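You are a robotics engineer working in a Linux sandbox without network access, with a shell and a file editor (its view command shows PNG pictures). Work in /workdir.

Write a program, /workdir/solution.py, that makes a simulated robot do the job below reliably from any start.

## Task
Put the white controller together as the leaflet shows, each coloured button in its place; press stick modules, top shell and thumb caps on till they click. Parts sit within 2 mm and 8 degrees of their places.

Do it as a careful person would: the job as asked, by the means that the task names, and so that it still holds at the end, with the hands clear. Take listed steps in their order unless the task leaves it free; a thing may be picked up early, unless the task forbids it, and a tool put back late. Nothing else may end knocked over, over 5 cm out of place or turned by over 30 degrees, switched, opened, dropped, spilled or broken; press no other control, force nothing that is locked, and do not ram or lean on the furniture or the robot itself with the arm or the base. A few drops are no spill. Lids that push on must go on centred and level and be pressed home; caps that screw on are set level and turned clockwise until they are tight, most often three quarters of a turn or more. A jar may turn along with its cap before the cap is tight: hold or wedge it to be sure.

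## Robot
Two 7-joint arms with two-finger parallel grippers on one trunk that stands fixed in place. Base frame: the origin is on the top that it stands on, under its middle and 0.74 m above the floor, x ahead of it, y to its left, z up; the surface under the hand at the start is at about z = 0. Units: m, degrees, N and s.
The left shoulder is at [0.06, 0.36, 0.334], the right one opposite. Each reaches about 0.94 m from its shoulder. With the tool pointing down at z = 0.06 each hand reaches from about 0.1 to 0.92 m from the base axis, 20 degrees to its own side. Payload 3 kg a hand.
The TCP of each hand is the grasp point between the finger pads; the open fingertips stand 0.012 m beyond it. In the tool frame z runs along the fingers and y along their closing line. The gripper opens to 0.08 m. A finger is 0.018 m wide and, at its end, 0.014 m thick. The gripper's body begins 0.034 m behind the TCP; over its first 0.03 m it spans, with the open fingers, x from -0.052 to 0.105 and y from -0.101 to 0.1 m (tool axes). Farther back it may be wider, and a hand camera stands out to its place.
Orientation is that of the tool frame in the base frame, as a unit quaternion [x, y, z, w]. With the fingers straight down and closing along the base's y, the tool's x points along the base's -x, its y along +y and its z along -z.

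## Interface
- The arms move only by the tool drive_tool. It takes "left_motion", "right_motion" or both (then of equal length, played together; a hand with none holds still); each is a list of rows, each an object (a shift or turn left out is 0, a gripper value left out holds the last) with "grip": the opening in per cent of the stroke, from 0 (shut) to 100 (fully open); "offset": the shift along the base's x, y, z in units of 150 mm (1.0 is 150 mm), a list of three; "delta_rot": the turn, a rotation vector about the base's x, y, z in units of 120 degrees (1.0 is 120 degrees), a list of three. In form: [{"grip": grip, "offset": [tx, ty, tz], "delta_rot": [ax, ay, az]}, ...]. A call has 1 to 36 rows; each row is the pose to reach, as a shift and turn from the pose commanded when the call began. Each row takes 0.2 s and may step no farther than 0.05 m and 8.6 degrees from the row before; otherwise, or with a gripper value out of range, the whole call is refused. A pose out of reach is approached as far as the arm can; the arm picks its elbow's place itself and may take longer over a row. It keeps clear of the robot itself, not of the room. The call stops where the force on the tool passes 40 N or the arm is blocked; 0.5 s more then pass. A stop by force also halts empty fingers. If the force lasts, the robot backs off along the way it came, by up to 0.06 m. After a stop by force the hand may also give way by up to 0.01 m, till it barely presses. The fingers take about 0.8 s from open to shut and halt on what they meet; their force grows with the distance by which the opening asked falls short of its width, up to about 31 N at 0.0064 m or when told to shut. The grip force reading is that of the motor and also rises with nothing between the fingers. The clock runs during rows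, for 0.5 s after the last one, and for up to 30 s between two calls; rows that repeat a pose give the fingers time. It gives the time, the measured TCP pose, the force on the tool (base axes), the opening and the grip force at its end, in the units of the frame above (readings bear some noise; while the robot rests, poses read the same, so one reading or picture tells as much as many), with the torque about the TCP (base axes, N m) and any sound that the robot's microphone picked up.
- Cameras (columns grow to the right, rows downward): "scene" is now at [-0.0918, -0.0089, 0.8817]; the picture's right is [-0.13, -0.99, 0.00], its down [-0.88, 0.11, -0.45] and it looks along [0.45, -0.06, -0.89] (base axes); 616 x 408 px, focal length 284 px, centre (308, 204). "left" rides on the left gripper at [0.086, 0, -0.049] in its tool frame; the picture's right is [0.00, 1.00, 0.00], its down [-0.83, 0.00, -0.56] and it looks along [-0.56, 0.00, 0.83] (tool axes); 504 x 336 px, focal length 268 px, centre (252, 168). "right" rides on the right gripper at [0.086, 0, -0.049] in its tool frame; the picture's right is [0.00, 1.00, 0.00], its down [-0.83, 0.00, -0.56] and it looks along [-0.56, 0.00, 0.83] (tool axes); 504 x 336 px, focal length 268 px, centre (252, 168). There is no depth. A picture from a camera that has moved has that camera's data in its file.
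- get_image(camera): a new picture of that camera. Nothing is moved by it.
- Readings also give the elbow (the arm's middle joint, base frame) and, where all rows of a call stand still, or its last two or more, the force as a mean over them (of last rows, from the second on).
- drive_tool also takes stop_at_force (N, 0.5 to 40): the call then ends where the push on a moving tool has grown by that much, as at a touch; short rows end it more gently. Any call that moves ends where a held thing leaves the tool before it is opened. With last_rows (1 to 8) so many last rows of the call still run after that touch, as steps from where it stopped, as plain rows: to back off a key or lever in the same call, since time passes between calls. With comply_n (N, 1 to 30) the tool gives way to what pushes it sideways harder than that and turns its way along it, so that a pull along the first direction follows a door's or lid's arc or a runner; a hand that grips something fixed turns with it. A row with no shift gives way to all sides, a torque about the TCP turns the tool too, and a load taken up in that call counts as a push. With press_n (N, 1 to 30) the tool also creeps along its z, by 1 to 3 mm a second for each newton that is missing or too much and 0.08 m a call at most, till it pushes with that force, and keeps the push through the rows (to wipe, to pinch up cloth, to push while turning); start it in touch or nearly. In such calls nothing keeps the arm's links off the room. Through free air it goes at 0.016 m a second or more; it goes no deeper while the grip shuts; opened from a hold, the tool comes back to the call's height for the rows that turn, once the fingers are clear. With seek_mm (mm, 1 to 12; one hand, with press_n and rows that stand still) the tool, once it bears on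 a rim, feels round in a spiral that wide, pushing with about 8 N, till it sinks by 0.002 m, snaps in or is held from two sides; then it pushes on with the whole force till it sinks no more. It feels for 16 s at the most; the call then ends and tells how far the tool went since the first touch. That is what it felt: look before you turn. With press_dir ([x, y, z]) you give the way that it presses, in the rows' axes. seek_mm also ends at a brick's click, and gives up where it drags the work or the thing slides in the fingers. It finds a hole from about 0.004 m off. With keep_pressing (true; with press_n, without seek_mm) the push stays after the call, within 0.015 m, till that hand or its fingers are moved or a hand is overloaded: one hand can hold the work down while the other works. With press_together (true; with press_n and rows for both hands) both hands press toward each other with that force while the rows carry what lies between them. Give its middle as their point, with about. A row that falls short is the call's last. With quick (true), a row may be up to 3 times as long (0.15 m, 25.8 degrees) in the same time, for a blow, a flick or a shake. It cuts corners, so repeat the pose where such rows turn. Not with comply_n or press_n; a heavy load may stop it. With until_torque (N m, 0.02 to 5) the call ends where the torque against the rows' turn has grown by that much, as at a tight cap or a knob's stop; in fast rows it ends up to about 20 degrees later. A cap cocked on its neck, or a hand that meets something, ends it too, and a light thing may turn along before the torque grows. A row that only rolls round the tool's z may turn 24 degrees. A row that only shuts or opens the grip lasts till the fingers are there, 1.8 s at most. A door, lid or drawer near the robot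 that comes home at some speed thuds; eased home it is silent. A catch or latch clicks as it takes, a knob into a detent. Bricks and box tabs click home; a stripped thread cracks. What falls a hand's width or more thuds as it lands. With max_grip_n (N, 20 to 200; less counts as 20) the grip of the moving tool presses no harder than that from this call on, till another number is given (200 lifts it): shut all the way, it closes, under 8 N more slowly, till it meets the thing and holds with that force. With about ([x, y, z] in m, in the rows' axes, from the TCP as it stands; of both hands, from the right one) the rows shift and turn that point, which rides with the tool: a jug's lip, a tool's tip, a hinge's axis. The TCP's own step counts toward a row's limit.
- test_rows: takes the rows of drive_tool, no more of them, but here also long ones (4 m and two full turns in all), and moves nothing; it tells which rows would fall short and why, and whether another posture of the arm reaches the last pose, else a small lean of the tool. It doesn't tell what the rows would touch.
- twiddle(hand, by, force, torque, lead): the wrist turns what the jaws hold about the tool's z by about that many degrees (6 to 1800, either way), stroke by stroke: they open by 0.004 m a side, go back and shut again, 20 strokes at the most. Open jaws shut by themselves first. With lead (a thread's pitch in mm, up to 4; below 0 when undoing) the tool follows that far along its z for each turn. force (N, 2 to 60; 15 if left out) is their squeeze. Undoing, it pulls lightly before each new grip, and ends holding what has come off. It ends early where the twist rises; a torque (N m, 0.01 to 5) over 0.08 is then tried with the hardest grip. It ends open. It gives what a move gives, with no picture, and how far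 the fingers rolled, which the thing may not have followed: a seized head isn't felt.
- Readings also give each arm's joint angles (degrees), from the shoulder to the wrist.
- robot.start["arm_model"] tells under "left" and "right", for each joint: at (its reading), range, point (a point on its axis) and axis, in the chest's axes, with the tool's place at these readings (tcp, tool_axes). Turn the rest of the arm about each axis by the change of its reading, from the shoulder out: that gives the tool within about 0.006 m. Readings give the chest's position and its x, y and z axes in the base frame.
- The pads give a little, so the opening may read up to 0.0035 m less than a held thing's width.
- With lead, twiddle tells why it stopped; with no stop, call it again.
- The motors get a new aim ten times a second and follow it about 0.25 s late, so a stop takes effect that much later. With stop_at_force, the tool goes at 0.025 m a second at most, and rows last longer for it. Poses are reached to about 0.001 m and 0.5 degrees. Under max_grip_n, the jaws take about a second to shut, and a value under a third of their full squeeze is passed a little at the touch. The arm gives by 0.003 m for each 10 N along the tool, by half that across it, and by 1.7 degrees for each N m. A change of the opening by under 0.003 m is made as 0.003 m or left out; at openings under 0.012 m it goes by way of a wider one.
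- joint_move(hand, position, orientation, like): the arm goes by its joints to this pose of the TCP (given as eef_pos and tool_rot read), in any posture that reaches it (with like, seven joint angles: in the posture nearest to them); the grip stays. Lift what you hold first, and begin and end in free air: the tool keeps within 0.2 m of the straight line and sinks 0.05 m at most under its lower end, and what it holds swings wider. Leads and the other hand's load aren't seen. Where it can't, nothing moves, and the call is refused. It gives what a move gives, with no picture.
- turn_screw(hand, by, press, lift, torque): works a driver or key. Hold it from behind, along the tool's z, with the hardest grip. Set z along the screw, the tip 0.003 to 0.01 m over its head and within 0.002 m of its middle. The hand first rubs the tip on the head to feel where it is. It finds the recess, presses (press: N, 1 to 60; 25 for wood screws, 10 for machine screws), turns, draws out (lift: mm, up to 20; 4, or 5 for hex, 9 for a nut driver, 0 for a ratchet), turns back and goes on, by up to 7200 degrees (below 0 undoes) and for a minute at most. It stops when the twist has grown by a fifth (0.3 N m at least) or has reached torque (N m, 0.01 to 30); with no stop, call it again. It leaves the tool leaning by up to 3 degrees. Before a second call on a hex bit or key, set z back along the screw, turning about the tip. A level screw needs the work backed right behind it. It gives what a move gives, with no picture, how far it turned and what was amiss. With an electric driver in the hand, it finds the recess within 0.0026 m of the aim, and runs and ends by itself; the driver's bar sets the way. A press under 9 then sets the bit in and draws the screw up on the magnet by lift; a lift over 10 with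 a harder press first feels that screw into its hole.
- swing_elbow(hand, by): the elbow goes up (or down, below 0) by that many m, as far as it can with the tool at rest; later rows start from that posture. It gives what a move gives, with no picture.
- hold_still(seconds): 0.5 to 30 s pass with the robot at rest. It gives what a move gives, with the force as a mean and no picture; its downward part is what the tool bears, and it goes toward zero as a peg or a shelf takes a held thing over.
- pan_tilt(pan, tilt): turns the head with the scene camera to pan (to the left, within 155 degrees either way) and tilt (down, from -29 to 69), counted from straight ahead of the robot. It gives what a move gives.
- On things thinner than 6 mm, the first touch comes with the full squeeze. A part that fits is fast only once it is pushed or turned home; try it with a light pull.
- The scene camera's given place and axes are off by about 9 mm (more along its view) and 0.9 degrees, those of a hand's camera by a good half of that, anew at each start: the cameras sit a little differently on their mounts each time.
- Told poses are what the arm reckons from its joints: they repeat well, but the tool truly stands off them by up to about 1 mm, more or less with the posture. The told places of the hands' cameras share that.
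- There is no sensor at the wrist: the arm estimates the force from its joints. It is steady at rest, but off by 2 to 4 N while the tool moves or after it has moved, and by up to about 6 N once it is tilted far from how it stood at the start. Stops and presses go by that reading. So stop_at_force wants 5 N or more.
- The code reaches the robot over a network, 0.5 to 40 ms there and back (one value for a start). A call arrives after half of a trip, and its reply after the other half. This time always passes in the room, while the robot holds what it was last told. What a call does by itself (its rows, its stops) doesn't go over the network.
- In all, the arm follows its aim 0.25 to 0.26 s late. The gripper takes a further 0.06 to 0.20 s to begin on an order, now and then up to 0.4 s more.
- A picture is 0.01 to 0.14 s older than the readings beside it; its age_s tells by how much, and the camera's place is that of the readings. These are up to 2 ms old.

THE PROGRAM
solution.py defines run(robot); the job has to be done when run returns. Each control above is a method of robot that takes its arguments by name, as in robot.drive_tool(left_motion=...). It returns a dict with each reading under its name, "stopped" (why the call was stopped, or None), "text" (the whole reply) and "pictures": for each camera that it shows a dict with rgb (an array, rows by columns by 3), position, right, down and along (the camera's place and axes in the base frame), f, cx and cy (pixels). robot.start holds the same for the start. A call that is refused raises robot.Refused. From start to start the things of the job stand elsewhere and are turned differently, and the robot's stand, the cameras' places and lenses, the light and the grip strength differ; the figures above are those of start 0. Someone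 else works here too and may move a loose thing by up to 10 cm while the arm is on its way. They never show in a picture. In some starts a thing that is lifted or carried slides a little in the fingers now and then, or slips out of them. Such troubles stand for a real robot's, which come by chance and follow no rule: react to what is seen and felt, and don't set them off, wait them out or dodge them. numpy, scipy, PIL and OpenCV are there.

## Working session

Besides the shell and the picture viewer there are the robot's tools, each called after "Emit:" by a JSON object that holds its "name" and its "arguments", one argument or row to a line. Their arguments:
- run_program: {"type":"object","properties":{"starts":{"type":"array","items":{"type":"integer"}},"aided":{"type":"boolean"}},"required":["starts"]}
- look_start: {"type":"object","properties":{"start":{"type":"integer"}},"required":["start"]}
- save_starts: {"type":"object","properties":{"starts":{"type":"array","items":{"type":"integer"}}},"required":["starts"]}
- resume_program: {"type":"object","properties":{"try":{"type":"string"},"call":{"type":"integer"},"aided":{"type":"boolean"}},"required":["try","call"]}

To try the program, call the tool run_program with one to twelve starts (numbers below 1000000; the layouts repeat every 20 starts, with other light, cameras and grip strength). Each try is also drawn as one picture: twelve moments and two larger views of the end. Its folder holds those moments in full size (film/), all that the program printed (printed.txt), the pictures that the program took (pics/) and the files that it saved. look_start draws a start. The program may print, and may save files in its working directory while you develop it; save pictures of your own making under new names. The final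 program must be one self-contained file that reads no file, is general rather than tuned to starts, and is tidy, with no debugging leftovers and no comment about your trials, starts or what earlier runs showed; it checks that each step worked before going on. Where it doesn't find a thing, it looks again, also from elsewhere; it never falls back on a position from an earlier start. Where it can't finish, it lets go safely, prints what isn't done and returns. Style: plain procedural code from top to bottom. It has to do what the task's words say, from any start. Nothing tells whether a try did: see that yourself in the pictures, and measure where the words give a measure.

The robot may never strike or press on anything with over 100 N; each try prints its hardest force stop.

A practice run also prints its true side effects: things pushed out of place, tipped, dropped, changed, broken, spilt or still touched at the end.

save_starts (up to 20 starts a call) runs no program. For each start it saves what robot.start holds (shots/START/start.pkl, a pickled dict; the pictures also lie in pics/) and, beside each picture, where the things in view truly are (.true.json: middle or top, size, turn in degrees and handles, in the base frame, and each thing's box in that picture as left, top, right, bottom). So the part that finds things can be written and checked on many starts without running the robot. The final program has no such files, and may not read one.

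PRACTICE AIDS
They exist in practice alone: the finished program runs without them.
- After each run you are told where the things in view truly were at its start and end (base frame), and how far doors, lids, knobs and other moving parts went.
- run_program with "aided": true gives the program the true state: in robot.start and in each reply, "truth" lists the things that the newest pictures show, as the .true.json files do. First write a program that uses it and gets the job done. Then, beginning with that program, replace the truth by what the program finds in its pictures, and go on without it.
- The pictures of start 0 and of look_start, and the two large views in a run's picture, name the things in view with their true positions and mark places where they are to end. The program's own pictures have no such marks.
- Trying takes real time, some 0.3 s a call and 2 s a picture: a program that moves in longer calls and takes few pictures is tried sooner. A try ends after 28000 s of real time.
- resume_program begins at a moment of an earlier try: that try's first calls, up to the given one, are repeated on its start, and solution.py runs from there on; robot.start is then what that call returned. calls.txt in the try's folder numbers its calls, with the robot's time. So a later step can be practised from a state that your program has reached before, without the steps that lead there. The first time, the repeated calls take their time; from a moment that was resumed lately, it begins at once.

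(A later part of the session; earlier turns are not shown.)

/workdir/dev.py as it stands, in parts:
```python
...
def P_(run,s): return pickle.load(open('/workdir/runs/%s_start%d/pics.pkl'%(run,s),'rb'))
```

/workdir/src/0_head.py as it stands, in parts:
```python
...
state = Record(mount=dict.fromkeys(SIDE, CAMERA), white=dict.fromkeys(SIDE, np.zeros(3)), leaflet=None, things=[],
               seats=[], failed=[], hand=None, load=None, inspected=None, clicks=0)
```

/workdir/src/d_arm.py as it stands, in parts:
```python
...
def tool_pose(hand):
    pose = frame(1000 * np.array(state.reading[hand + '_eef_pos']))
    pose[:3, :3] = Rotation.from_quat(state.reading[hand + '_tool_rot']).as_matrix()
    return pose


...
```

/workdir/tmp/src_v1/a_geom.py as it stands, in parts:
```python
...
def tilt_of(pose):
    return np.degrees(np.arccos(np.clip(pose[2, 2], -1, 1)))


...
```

```bash
cd /workdir; cat rec.py; cat resume.py; cat ed.py; cat lg.sh; cat dev.py; cat v.py; ls runs | tail -40; nproc
```

```text
# ---- development recorder
import pickle, time
class Recorder:
    def __init__(self, robot):
        self.robot = robot; self.start = robot.start; self.Refused = robot.Refused
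        self.pics = []; self.tag = ''; self.last = robot.start; self.truth = {}; self.n = 0
    def __getattr__(self, name):
        def call(**kw):
            reply = getattr(self.robot, name)(**kw); self.n += 1
            if name == 'get_image':
                d = dict(reply['pictures'][kw['camera']]); d.update(name=self.tag, cam=kw['camera'], truth=reply.get('truth'), call=self.n,
                    mount={k: v.copy() for k, v in state.mount.items()}, white=dict(state.white), base=state.base.copy(), leaflet=state.leaflet,
                    things=[(t.kind.name, t.pose.copy(), t.seated, t.held.copy() if t is state.load else None) for t in state.things],
                    read={k: v for k, v in self.last.items() if k not in ('pictures', 'truth', 'text', 'arm_model')})
                self.pics.append(d)
            elif 't' in reply: self.last = reply
            return reply
        return call
    def dump(self): pickle.dump(self.pics, open('pics.pkl', 'wb'))
np.set_printoptions(precision=2, suppress=True, linewidth=200)
def log(*a):
    with open('log.txt', 'a') as f: print(*a, file=f)
def say(h, what, goal):
    r = state.reading
    extra = {k[:24]: str(v)[:70 if k != 'stopped' else 12] for k, v in r.items() if not any(k.startswith(a) for a in ('left_', 'right_', 'chest', 'head', 'text', 'pictures', 'truth', 'right joints', 'left joints', 'stops so', 'arm_model')) and k != 't' and v is not None}
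    T = tool_pose(h)
    log('      #%d' % state.robot.n, h[0], what, T[:3, 3].round(1), 'err', (T - goal)[:3, 3].round(1), 'F', r[h + '_contact_force'], 'gap %.1f' % opening(h), np.round(r[h + '_joint angles']).astype(int), extra or '')
# usage: python resume.py RUN START CALL [experiment.py]  -> solution.py that goes on from that picture
import sys, pickle, base64, zlib, subprocess, numpy as np
run,s,call=sys.argv[1],int(sys.argv[2]),int(sys.argv[3])
P=pickle.load(open('/workdir/runs/%s_start%d/pics.pkl'%(run,s),'rb'))
p=min(P,key=lambda p:abs(p['call']-call))
def plain(x):
    if isinstance(x,np.ndarray): return x.tolist()
    if isinstance(x,dict): return {k:plain(v) for k,v in x.items()}
    if isinstance(x,(list,tuple)): return [plain(v) for v in x]
    if isinstance(x,np.generic): return x.item()
    return x
d=plain({k:p[k] for k in ('mount','white','base','leaflet','things','read','cam','call')})
subprocess.run(['./mk.sh'],check=True)
open('solution.py','a').write('''
SAVED=%r
def look_over():
    p=SAVED; A=np.array
    state.mount.update({k:A(v) for k,v in p['mount'].items()}); state.white={k:A(v) for k,v in p['white'].items()}
    state.base=A(p['base']); state.leaflet=A(p['leaflet'])
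    state.things=[Record(kind=state.kinds[n],pose=A(pose),seated=seated) for n,pose,seated,held in p['things']]
    state.robot.last=state.reading=p['read']; state.robot.n=p['call']; state.aim={h:tool_pose(h) for h in SIDE}; state.hand=p['cam']
    state.seats=make_seats([state.kinds[c+' button'] for c in ('teal','yellow','purple','orange')])
    for t in state.things[1:]:
        if t.seated:
            s=min((s for s in state.seats if s.kind is t.kind and not s.filled and (s.parent is None or s.parent.filled)),key=lambda s:norm(seat_pose(s)[:3,3]-t.pose[:3,3])) if False else None
    todo=[t for t in state.things[1:] if t.seated]
    for s in state.seats:
        if s.parent is None or s.parent.filled:
            near=[t for t in todo if t.kind is s.kind and norm(seat_pose(s)[:3,3]-t.pose[:3,3])<6]
            if near: s.filled=near[0]; s.clicked=s.kind.clicks
    experiment()
def experiment(): pass
'''%d+(open(sys.argv[4]).read() if len(sys.argv)>4 else ''))
src=open('solution.py').read().replace("state.aim = {hand: tool_pose(hand) for hand in SIDE}\n    state.base = flat(340","state.base = flat(340")
open('solution.py','w').write(src)
print('resume at call',p['call'],p['name'])
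def sub(f,a,b,n=1):
    f='/workdir/src/'+f; s=open(f).read(); assert s.count(a)>=1,(f,a); open(f,'w').write(s.replace(a,b) if n==0 else s.replace(a,b,n))
def between(f,a,b,new):
    f='/workdir/src/'+f; s=open(f).read(); i=s.index(a); j=s.index(b,i) if b else len(s); open(f,'w').write(s[:i]+new+s[j:])
#!/bin/bash
# lg.sh run start [from-pattern] [to-pattern]
f=$(ls -d runs/$1_start$2)/log.txt
grep -v '^      #' $f | grep -v '^  way 0 0$' | awk "/${3:-.}/,/${4:-NOTHING}/" | cut -c1-180
import glob
for _f in sorted(glob.glob('/workdir/src/[0a-y]_*.py')): exec(compile(open(_f).read(),_f,'exec'))
from tools import load, save, up, grid, survey, truth, gam
import time
np.set_printoptions(precision=2,suppress=True,linewidth=200)
def mkview(p,camera=None):
    camera=camera or p.get('cam','right')
    state.reading=p['read']
    if camera!='scene' and camera+'_eef_pos' not in p['read']:
        R=np.array([p['right'],p['down'],p['along']]).T@CAMERA[:3,:3].T
        state.reading={camera+'_eef_pos':np.array(p['position'])-R@CAMERA[:3,3]/1000,camera+'_tool_rot':[0,1,0,0],camera+'_finger_gap':0.08}
    return make_view(p,camera)
def overlay(view,items,k=4,g=0.6,crop=None,pad=15):
    im=up(gam(view.rgb,g),k).copy(); allp=[]
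    for shape,pose in items:
        i,px,n=visible_edges(shape,inv(camera_of(view))@pose,view); allp.append(px)
        for u,v in px: cv2.circle(im,(int(round((u+.5)*k-.5)),int(round((v+.5)*k-.5))),0 if k<4 else 1,(255,0,0),-1)
    px=np.vstack(allp)
    if len(px)==0: return im[:10,:10]
    lo=np.maximum(px.min(0)-pad,0).astype(int)*k; hi=(px.max(0)+pad).astype(int)*k
    if crop: c=px.mean(0).astype(int); lo=np.maximum(c-crop//2,0)*k; hi=lo+crop*k
    return np.ascontiguousarray(im[lo[1]:hi[1],lo[0]:hi[0]][::-1,::-1])
def residuals(shape,views,poses,names=None,reach=2.5):
    """per edge group: best dx,dy,dz,dr"""
    data={}
    for v,pose in zip(views,poses):
        T=inv(camera_of(v))@pose; i,px,n=visible_edges(shape,T,v)
        if len(i)<5: continue
        o,c=find_edges(v,px,n,reach); out=unit((shape.first[i]+shape.second[i])*[1,1,0])
        J=np.stack([((project(v,apply(T,shape.points[i]+0.01*d))-px)*n).sum(1)/0.01 for d in (np.eye(3)[0],np.eye(3)[1],np.eye(3)[2],out)],1)
        for g in np.unique(shape.group[i]):
            m=shape.group[i]==g; data.setdefault(g,[]).append(np.c_[J[m],o[m],c[m]])
    for g in sorted(data):
        if names is not None and g//100 not in names: continue
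        D=np.vstack(data[g]); J,o,c=D[:,:4],D[:,4],D[:,5]; x=np.zeros(4)
        if len(D)<15: continue
        for s in (2,1,.6,.5,.5,.5):
            w=c/(1+((o-J@x)/s)**2)**2; x=np.linalg.solve(J.T@(J*w[:,None])+np.eye(4)*2,J.T@(w*o))
        print(g//100,'side' if g%100==99 else 'z%.1f'%((g%100-4)/2),len(D),'dx,dy,dz,dr',x,'q %.2f'%w.mean())
import pickle
STARTS=(20,21,22,23,24,26,27,33,35,36,38)
def pics(start,run='01[45]'):
    return pickle.load(open(sorted(glob.glob('/workdir/runs/%s_start%d/pics.pkl'%(run,start)))[-1],'rb'))
def true_base(P):
    c=1000*np.array([t for t in truth(P) if t['name']=='lower shell'][0]['centre']); return flat(c[0]+22,c[1],7,-90)
def setup(s):
    c=pickle.load(open('/workdir/cal.pkl','rb'))[s]; state.mount.update(c['mount']); return pics(s),c['base']
def all_truth(s):
    T=truth(survey(s%20))
    return [t for t in T if 'leaflet' not in t['name'] and 'tray' not in t['name']]
KINDS=state.kinds=make_kinds()
def log(*a): print(*a)
NAMES={'rumble motor':'motor','controller battery':'battery','controller board':'board','stick module':'module','thumb cap':'cap'}
def tkind(t): return KINDS[NAMES.get(t['name'],t['name'])]
def prepared(s):
    P,state.base=setup(s); V=[mkview(p) for p in P if p['name']=='survey']
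    state.white={'left':np.zeros(3),'right':np.zeros(3)}
    for h in SIDE: balance_white([v for v in V if v.camera==h])
    return P,V
def judge(found,T):
    out='';used=[]
    for f in found:
        d=[norm(middle_of(f)[:2]-1000*np.array(t['centre'][:2])) if tkind(t) is f.kind else 999 for t in T]; t=T[int(np.argmin(d))]
        if min(d)<7:
            used.append(t); bad=abs(tilt_of(f.pose)-t['tilt'])>8
            if f.score<0.5 or bad: out+=' %s %.2f%s;'%(f.kind.name,f.score,' t%.0f/%d'%(tilt_of(f.pose),t['tilt']) if bad else '')
        else: out+=' FALSE %s %.2f %s;'%(f.kind.name,f.score,middle_of(f).round())
    for t in T:
        if 'lower' not in t['name'] and not any(t is u for u in used): out+=' MISSED %s %s t%d;'%(t['name'],np.round(1000*np.array(t['centre'])),t['tilt'])
    return out
ALL=[k for k in KINDS.values() for _ in range(2 if k.name in('motor','module','cap') else 1) if k.name!='lower shell']
def restore(p):
    state.mount.update(p['mount']); state.white=dict(p['white']); state.base=p['base']; state.leaflet=p['leaflet']; state.load=None
    state.things=[]
    for n,pose,seated,held in p['things']:
        t=Record(kind=KINDS[n],pose=pose,seated=seated); state.things.append(t)
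        if held is not None: t.held=held; state.load=t
    state.reading=p['read']; state.aim={h:tool_pose(h) for h in SIDE}; state.hand=p['cam']; state.failed=[]
    state.seats=make_seats([KINDS[c+' button'] for c in ('teal','yellow','purple','orange')])
    for s in state.seats:
        if s.parent is None or s.parent.filled:
            near=[t for t in state.things[1:] if t.seated and t.kind is s.kind and norm(seat_pose(s)[:3,3]-t.pose[:3,3])<6]
            if near: s.filled=near[0]
    return mkview(p)
def P_(run,s): return pickle.load(open('/workdir/runs/%s_start%d/pics.pkl'%(run,s),'rb'))
from dev import *
import sys
def show(items,name,n=3,k=2,g=0.7):
    ims=[]
    for p in items:
        v=restore(p); im=up(gam(v.rgb,g),k).copy()
        if OV:
          for t in state.things:
            pose=v.told@t.held if t is state.load else t.pose
            i,px,_=visible_edges(t.kind.shape,inv(camera_of(v))@pose,v)
            for u,w in px[::2]: cv2.circle(im,(int(round((u+.5)*k-.5)),int(round((w+.5)*k-.5))),0,(255,0,0),-1)
        im=np.ascontiguousarray(im[::-1,::-1]); cv2.putText(im,'%s #%d'%(p['name'],p['call']),(5,20),0,0.6,(255,255,0),2); ims.append(im)
    save(name,grid(ims,n))
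OV=True
if __name__=='__main__':
    run,k=sys.argv[1],float(sys.argv[2]); items=[]
    for a in sys.argv[3:]:
        if a=='-': OV=False; continue
        s,c=a.split(':'); P=P_(run,int(s)); items+=[min(P,key=lambda p:abs(p['call']-int(x))) for x in c.split(',')]
    show(items,'v.png',2 if k>1.3 else 3,k)
009_start14
010_start14
011_start14
012_start0
013_start0
014_start21
015_start20
015_start22
015_start23
015_start24
015_start26
015_start27
015_start31
015_start33
015_start35
015_start36
015_start38
015_start39
016_start0
017_start14
018_start0
018_start15
018_start4
018_start6
019_start0
019_start1
019_start10
019_start11
019_start12
019_start2
019_start3
019_start4
019_start5
019_start6
019_start7
019_start8
020_start10
021_start10
022_start11
023_start11
2
```

```bash
cd /workdir && cat exp/jm.py; cut -c1-230 runs/023_start11/log.txt | head -60; cat t3.py; cat t1.py
```

```text
def jm(hand,goal):
    like=joints_for(hand,goal)[2]; t=state.reading['t']
    try:
        state.reading=state.robot.joint_move(hand=hand,position=list(goal[:3,3]/1000),orientation=list(Rotation.from_matrix(goal[:3,:3]).as_quat()),like=list(like))
        state.aim[hand]=goal; say(hand,'jm',goal); log('   like',like.round(),'dt %.1f'%(state.reading['t']-t),state.reading[hand+'_elbow'],'rot err',rotvec_of(inv(goal)@tool_pose(hand)))
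    except state.robot.Refused as e: log('REFUSED',e)
def look_over():
    jm('right',tool_at((640,-270,420),45)); log(state.reading['text'])
    shift('right',z=-10); shift('right',z=10)
    jm('left',tool_at((350,-100,150),-90))
    move('left',tool_at((400,150,150),-90)); jm('left',state.aim['left']); shift('left',x=1)
    jm('left',tool_at((350,-100,150),-90))
    out=[]; hand='left'
    for direction in (10,50,90):
      for yaw in range(-225,46,45):
        for lean,z in ((0,15),(40,20),(-30,20),(0,60)):
            far=tool_at((*(shoulder('right')[:2]+260*np.array([np.cos(np.radians(direction)),np.sin(np.radians(direction))])),z),yaw,lean)
            if strain(hand,far)==np.inf: continue
            u=unit((shoulder('right')-far[:3,3])*[1,1,0]); line=[frame(u*8*k)@far for k in range(1,25)]
            poses=way_between(hand,state.aim[hand],far,45)[1::2][-11:]+[far]+line
            try: r=state.robot.test_rows(left_motion=rows_for(hand,poses))
            except state.robot.Refused as e: log('REF',e); continue
            out.append((direction,yaw,lean,z,poses,{k:v for k,v in r.items() if k!='pictures'}))
    pickle.dump(out,open('tests.pkl','wb'))
    raise Stuck('end')
def park(hand): pass
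      #1 r jm [ 640.3 -269.6  420.1] err [0.3 0.4 0.1] F [-0.3, -0.6, -0.5] gap 80.0 [ 10   5  -1 100   0  76 -36] 
   like [  9.   4.   0. 100.  -0.  76. -35.] dt 2.3 [0.1659, -0.343, 0.642] rot err [-0.36 -0.03  0.23]
t: 2.3
left_eef_pos: [0.5808, 0.1866, 0.3256]
left_tool_rot: [0.0, 1.0, 0.0, 0.0]
left_contact_force: [0.1, 0.1, -0.1]
left_torque: [0.01, 0.0, -0.01]
left_finger_gap: 0.08
left_gripper_force: 0.0
left_joint angles: [13.6, 0.6, 4.8, 118.8, -0.1, 60.6, 18.5]
left_elbow: [0.1409, 0.3331, 0.6491]
right_eef_pos: [0.6403, -0.2696, 0.4201]
right_tool_rot: [-0.381, 0.925, 0.003, -0.001]
right_contact_force: [-0.3, -0.6, -0.5]
right_torque: [-0.01, 0.05, -0.19]
right_finger_gap: 0.08
right_gripper_force: 0.1
right_joint angles: [9.6, 4.6, -0.9, 99.8, 0.3, 75.9, -36.1]
right_elbow: [0.1659, -0.343, 0.642]
chest position: [0.0001, 0.0, 0.3338]
chest axes: [[1.0, 0.0, 0.0], [0.0, 1.0, 0.0], [0.0, 0.0, 1.0]]
head pan, tilt: [-6.6, 65.5]
      #2 r drive  [ 639.9 -269.7  409.7] err [-0.1  0.3 -0.3] F [-0.7, -0.9, 1.2] gap 80.0 [ 10   5  -1 101   0  74 -36] 
      #3 r drive  [ 640.  -269.7  420.5] err [0.  0.3 0.5] F [-0.2, -0.5, -1.2] gap 80.0 [ 10   4  -1 100   0  76 -36] 
      #4 l jm [ 350.1 -100.1  149.8] err [ 0.1 -0.1 -0.2] F [1.8, -0.1, -0.6] gap 80.0 [ 56  15   2 129  -1  36 -32] 
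   like [ 58.  15.   0. 129.  -0.  36. -32.] dt 2.0 [0.1489, 0.2239, 0.618] rot err [0.   0.   0.16]
      #5 l drive  [399.7 150.3 149.9] err [-0.3  0.3 -0.1] F [0.8, -0.2, -0.2] gap 80.0 [ 39  -5  -8 156  -1  28 -58] 
      #6 l jm [399.9 150.  150. ] err [-0.1  0.   0. ] F [0.8, -0.4, -0.1] gap 80.0 [ 30  -5   2 156   0  28 -59] 
   like [ 32.  -5.   0. 156.   1.  28. -59.] dt 1.0 [0.1083, 0.3302, 0.656] rot err [ 0.08 -0.08  0.16]
      #7 l drive  [400.9 149.9 149.8] err [-0.1 -0.1 -0.2] F [0.6, -0.2, -0.2] gap 80.0 [ 30  -4   1 156   0  28 -59] 
      #8 l jm [ 349.5 -100.1  150.1] err [-0.5 -0.1  0.1] F [1.3, 0.6, -0.5] gap 80.0 [ 55  15   2 129  -1  36 -32] 
   like [ 58.  15.   0. 129.  -0.  36. -32.] dt 1.7 [0.149, 0.2248, 0.6181] rot err [0.16 0.   0.16]
STUCK end
from dev import *
import sys, dev
dev.log=lambda *a:None
for s in map(int,sys.argv[1:]):
    P,V=prepared(s); L=[mkview(p) for p in P if p['name'] in('leaflet','dots')]
    state.leaflet,m=find_leaflet(L[:2]); b=read_buttons(L); print(s,[k.name for k in b]); state.seats=make_seats(b)
    state.things=[Record(kind=KINDS['lower shell'],pose=state.base,seated=True)]
    find_loose_parts(V)
    state.hand='right'; state.aim={h:tool_at((400,0,100),45) for h in SIDE}
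    for seat in state.seats:
        thing=[t for t in state.things if t.kind is seat.kind and not t.seated][0]; out='  %-13s %s t%.0f'%(seat.kind.name,middle_of(thing)[:2].round(),tilt_of(thing.pose))
        for k in range(4):
            t0=time.time(); plan=plan_insertion(thing,seat) or plan_move(thing)
            if not plan: out+=' NO PLAN'; break
            n=tool_numbers(plan.hand,plan.tool); state.hand=plan.hand
            out+=' | %s yaw %.0f lean %.0f room %.1f'%(plan.hand[0],n[6],n[4],room(plan.tool,hand_blocks(plan.gap),obstacles(thing)))
            if plan.turn is not None:
                T=seat_pose(seat)@plan.turn@inv(plan.held); out+=' -> yaw %.0f room %.1f held %s %.0fs'%(tool_numbers(plan.hand,T)[6],room(T,hand_blocks(plan.width+5),obstacles(thing)),plan.held[:3,3].round(1)[[0,2]],time.time()-t0); state.aim[plan.hand]=T; break
            T=plan_put_down(plan.hand,thing,plan.held,plan.gap,free_spots(thing),obstacles(thing))[1]; n=tool_numbers(plan.hand,T); state.aim[plan.hand]=T
            thing.pose=T@plan.held; out+=' => %s yaw %.0f lean %.0f tilt %.0f fall %.1f %.0fs'%(n[:2].round(),n[6],n[4],tilt_of(thing.pose),righting(thing.kind,plan.held,0)[2],time.time()-t0)
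            if tilt_of(thing.pose)<25: thing.pose=flat(*thing.pose[:2,3],state.base[2,3],yaw_of(thing.pose))
        (print(out,flush=True) if k or not plan or 'v' in sys.argv[0] else None); thing.pose=seat_pose(seat); thing.seated=True; seat.filled=thing
from dev import *
import sys, itertools
for s in map(int,sys.argv[1:]) if sys.argv[1:] else STARTS:
    P,V=prepared(s); t0=time.time()
    state.leaflet,m=find_leaflet([mkview(p) for p in P if p['name']=='leaflet'])
    known=[Record(kind=KINDS['lower shell'],pose=state.base)]
    T=all_truth(s); found=find_parts(V,ALL,known)
    rest=sorted([c for c in state.candidates if not any(overlap(c,f) for f in found)],key=lambda c:-c.score)[:3]
    print(s,'%.0f s'%(time.time()-t0),len(state.candidates),judge(found,T),'| spare',[(c.kind.name,round(float(c.score),2),*middle_of(c)[:2].round().astype(int).tolist()) for c in rest],flush=True)
```

```bash
cd /workdir && cat > /tmp/q.py <<'E'
from dev import *
for s in (1,8,12):
    P=P_('019',s); out=[]
    for p in P:
        if p['name'] in('hover',):
            state.reading=p['read']; T=tool_pose(p['cam']); out.append(round(180-tilt_of(T),1))
    print(s,out[1::2])
E
python /tmp/q.py 2>&1 || (cp /tmp/q.py q.py; python q.py); grep -A14 -n 'above' runs/019_start8/log.txt | cut -c1-200 | sed -n 60,110p
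```

```text
1 [np.float64(0.3), np.float64(0.4), np.float64(0.3), np.float64(0.4), np.float64(0.3), np.float64(0.3), np.float64(0.1), np.float64(0.5), np.float64(0.0), np.float64(0.2), np.float64(0.2), np.float64(0.3), np.float64(0.2), np.float64(1.0), np.float64(0.1), np.float64(0.3), np.float64(0.1), np.float64(0.1), np.float64(0.1), np.float64(0.2), np.float64(0.1), np.float64(0.1), np.float64(0.3), np.float64(0.2), np.float64(0.2), np.float64(0.2), np.float64(0.2), np.float64(0.3), np.float64(0.2), np.float64(0.2)]
8 [np.float64(0.3), np.float64(0.1), np.float64(0.3), np.float64(0.2), np.float64(0.2), np.float64(0.4), np.float64(0.4), np.float64(0.2), np.float64(0.3), np.float64(0.3), np.float64(0.6), np.float64(0.3), np.float64(0.6), np.float64(0.5), np.float64(0.1)]
12 [np.float64(0.2), np.float64(0.0), np.float64(0.2), np.float64(0.1), np.float64(0.3), np.float64(0.1), np.float64(0.1), np.float64(0.8), np.float64(0.4), np.float64(0.1), np.float64(0.2), np.float64(0.4), np.float64(0.5), np.float64(0.5), np.float64(0.1)]
202-      #149 r drive  [337.4  50.   44.5] err [-0.6 -0.7 -0.7] F [-0.4, 0.7, -1.3] gap 51.2 [ 33  26  20 136 -23  21 -17] 
203-  way 0 0
204-      #150 r drive  [337.9  89.   73.3] err [-0.6 -0.7  0.2] F [-0.4, 0.1, -0.8] gap 60.2 [ 33  26  23 130 -20  28 -18] 
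205-      #152 r drive  [337.7  49.1  45. ] err [-0.4 -0.6 -0.1] F [0.6, -1.2, -2.0] gap 60.2 [ 32  26  20 136 -23  22 -18] 
206-  carrier lower shell 0.55 [-0.19  0.2   0.28] 0.02
207-  CHECK board 0.54 [-0.    0.13  0.48] [-0.41  0.17 -0.52] False
208-STEP module t=238
209-  plan left move [ 306.35  -87.79   24.62   -0.     39.      0.   -176.34] 26
210-  way 0 0
211-      #154 r drive  [ 500.2 -300.9  419.8] err [ 0.2 -0.9 -0.2] F [0.6, -1.8, -1.4] gap 80.0 [  0 -21   7 127   3  74 -40] 
212-  way 0 0
--
255:      #190 l above [324.8  45.7  44.9] err [0.1 0.1 0. ] F [0.5, 0.2, 1.4] gap 14.7 [ 65  17 -12 152  18  12 -54] 
256-      #191 l drive {'stop_at_force': 8} [324.8  45.4  41.8] err [ 0.1 -0.2  4.4] F [-0.1, -1.5, 2.0] gap 14.7 [ 65  18 -11 152  19  11 -55] {'stopped': 'stopped in r', 'stopped in row 8 (left h': 
257-      #191 l touch [324.8  45.4  41.8] err [ 0.1 -0.2  1.4] F [-0.1, -1.5, 2.0] gap 14.7 [ 65  18 -11 152  19  11 -55] {'stopped': 'stopped in r', 'stopped in row 8 (left h': 'the force on the too
258-      #192 l drive {'stop_at_force': 18} [324.9  45.6  40.4] err [0.1 0.2 7.6] F [1.6, -0.5, 1.0] gap 14.7 [ 64  18 -10 152  19  10 -55] {'stopped': 'stopped in r', 'heard': 'snap', 'stopped in ro
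259-      #193 l drive  [324.3  45.5  40.3] err [-0.6 -0.1 -0.1] F [0.6, 0.5, 0.7] gap 20.8 [ 64  18 -10 152  19  10 -55] 
260-      #194 l drive  [324.   45.9  53.1] err [-0.9  0.3  0.7] F [1.6, -1.0, -1.1] gap 20.8 [ 66  16 -12 153  17  12 -53] 
261-  way 0 0
262-      #195 l drive  [323.6   5.9  92.8] err [-0.6  0.3  0.4] F [0.8, 1.1, 1.3] gap 59.8 [ 72  11 -17 148   9  21 -44] 
263-      #197 l drive  [324.   46.   64.1] err [-0.7  0.4 -0.3] F [0.8, -2.0, 1.9] gap 59.8 [ 67  13 -14 153  13  14 -50] 
264-  carrier board 0.69 [0.29 0.31 0.43] -0.04
265-  CHECK module 0.71 [-0.04 -0.77  0.07] [-1.8   0.21  0.06] True
266-STEP module t=303
267-  plan left direct [ 399.13 -190.72   24.93    0.      0.      0.    -89.95] 26
268-  way 0 0
269-      #199 l drive  [ 398.2 -230.6   76.4] err [-1.   0.1 -0.5] F [0.4, -1.1, 0.4] gap 25.8 [ 71  43 -12  95  12  43 -37] 
--
287:      #215 l above [324.6  16.1  44.9] err [ 0.1 -0.1 -0.2] F [0.9, -1.1, 1.2] gap 14.7 [ 69  19 -13 148  17  14 -51] 
288-      #216 l drive {'stop_at_force': 8} [324.8  15.8  41.6] err [-0.4 -0.3  4. ] F [0.9, 0.4, 2.3] gap 14.7 [ 68  20 -12 148  18  14 -51] {'stopped': 'stopped in r', 'stopped in row 8 (left h': 't
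289-      #216 l touch [324.8  15.8  41.6] err [ 0.3 -0.4  1. ] F [0.9, 0.4, 2.3] gap 14.7 [ 68  20 -12 148  18  14 -51] {'stopped': 'stopped in r', 'stopped in row 8 (left h': 'the force on the tool 
290-      #217 l drive {'stop_at_force': 18} [325.1  15.7  40.4] err [ 0.3 -0.1  7.8] F [-0.1, -1.1, 4.2] gap 14.7 [ 68  20 -12 148  18  14 -51] {'stopped': 'stopped in r', 'heard': 'snap', 'stopped i
291-      #218 l drive  [324.9  16.3  39.7] err [-0.2  0.6 -0.7] F [0.9, -0.7, 1.0] gap 20.8 [ 68  20 -12 148  18  13 -51] 
292-      #219 l drive  [324.7  15.9  51.4] err [-0.4  0.2 -1. ] F [0.0, 2.2, -1.9] gap 20.8 [ 69  18 -13 148  16  15 -50] 
293-  way 0 0
294-      #220 l drive  [323.4 -23.4  92.1] err [-0.6  0.4 -0.3] F [0.9, 1.3, -0.7] gap 59.8 [ 73  14 -16 144  10  23 -42] 
295-      #222 l drive  [323.6  16.9  64. ] err [-0.9  0.7 -0.4] F [0.8, 0.0, 0.5] gap 59.8 [ 69  16 -14 149  13  16 -48] 
296-  carrier board 0.67 [0.46 0.28 0.51] 0.08
297-  CHECK module 0.71 [-0.14 -0.29  0.5 ] [-1.04  0.42  0.25] True
298-STEP direction pad t=333
299-  plan left direct [ 499.25 -258.67   16.88    0.      0.      0.    -26.37] 34
300-  way 0 0
301-      #224 l drive  [ 534.6 -275.7   73.1] err [-0.5  0.7 -0.3] F [-0.3, -1.0, 1.6] gap 33.8 [ 64  70 -22  47  23  66  20] 
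--
321:      #242 l above [343.   75.1  44.2] err [ 0.1 -0.   0.1] F [-1.5, -1.4, -0.9] gap 23.4 [ 62  17 -13 154  19  11 -59] 
322-      #243 l drive {'stop_at_force': 8} [343.9  74.5  41.4] err [ 0.3 -0.2  3.8] F [1.0, -0.7, 2.4] gap 23.4 [ 63  17 -13 153  21  10 -60] {'stopped': 'stopped in r', 'stopped in row 9 (left h': '
323-      #243 l touch [343.9  74.5  41.4] err [ 1.  -0.6  1.8] F [1.0, -0.7, 2.4] gap 23.4 [ 63  17 -13 153  21  10 -60] {'stopped': 'stopped in r', 'stopped in row 9 (left h': 'the force on the tool
324-      #244 l drive  [342.6  76.1  44.9] err [-0.3  1.  -0.7] F [0.5, -0.6, -1.5] gap 23.4 [ 63  16 -13 154  21  10 -61] 
325-  held 0.44 [ 0.2   0.08 -0.03] [0.01 0.06 0.21]
326-  carrier board 0.62 [-0.18 -0.24  0.21] -0.39
327-      #246 l drive {'stop_at_force': 8} [342.5  75.2  43.6] err [-0.4  0.5 -0.5] F [-0.8, 0.7, 1.4] gap 23.4 [ 62  17 -13 154  21  10 -61] 
```

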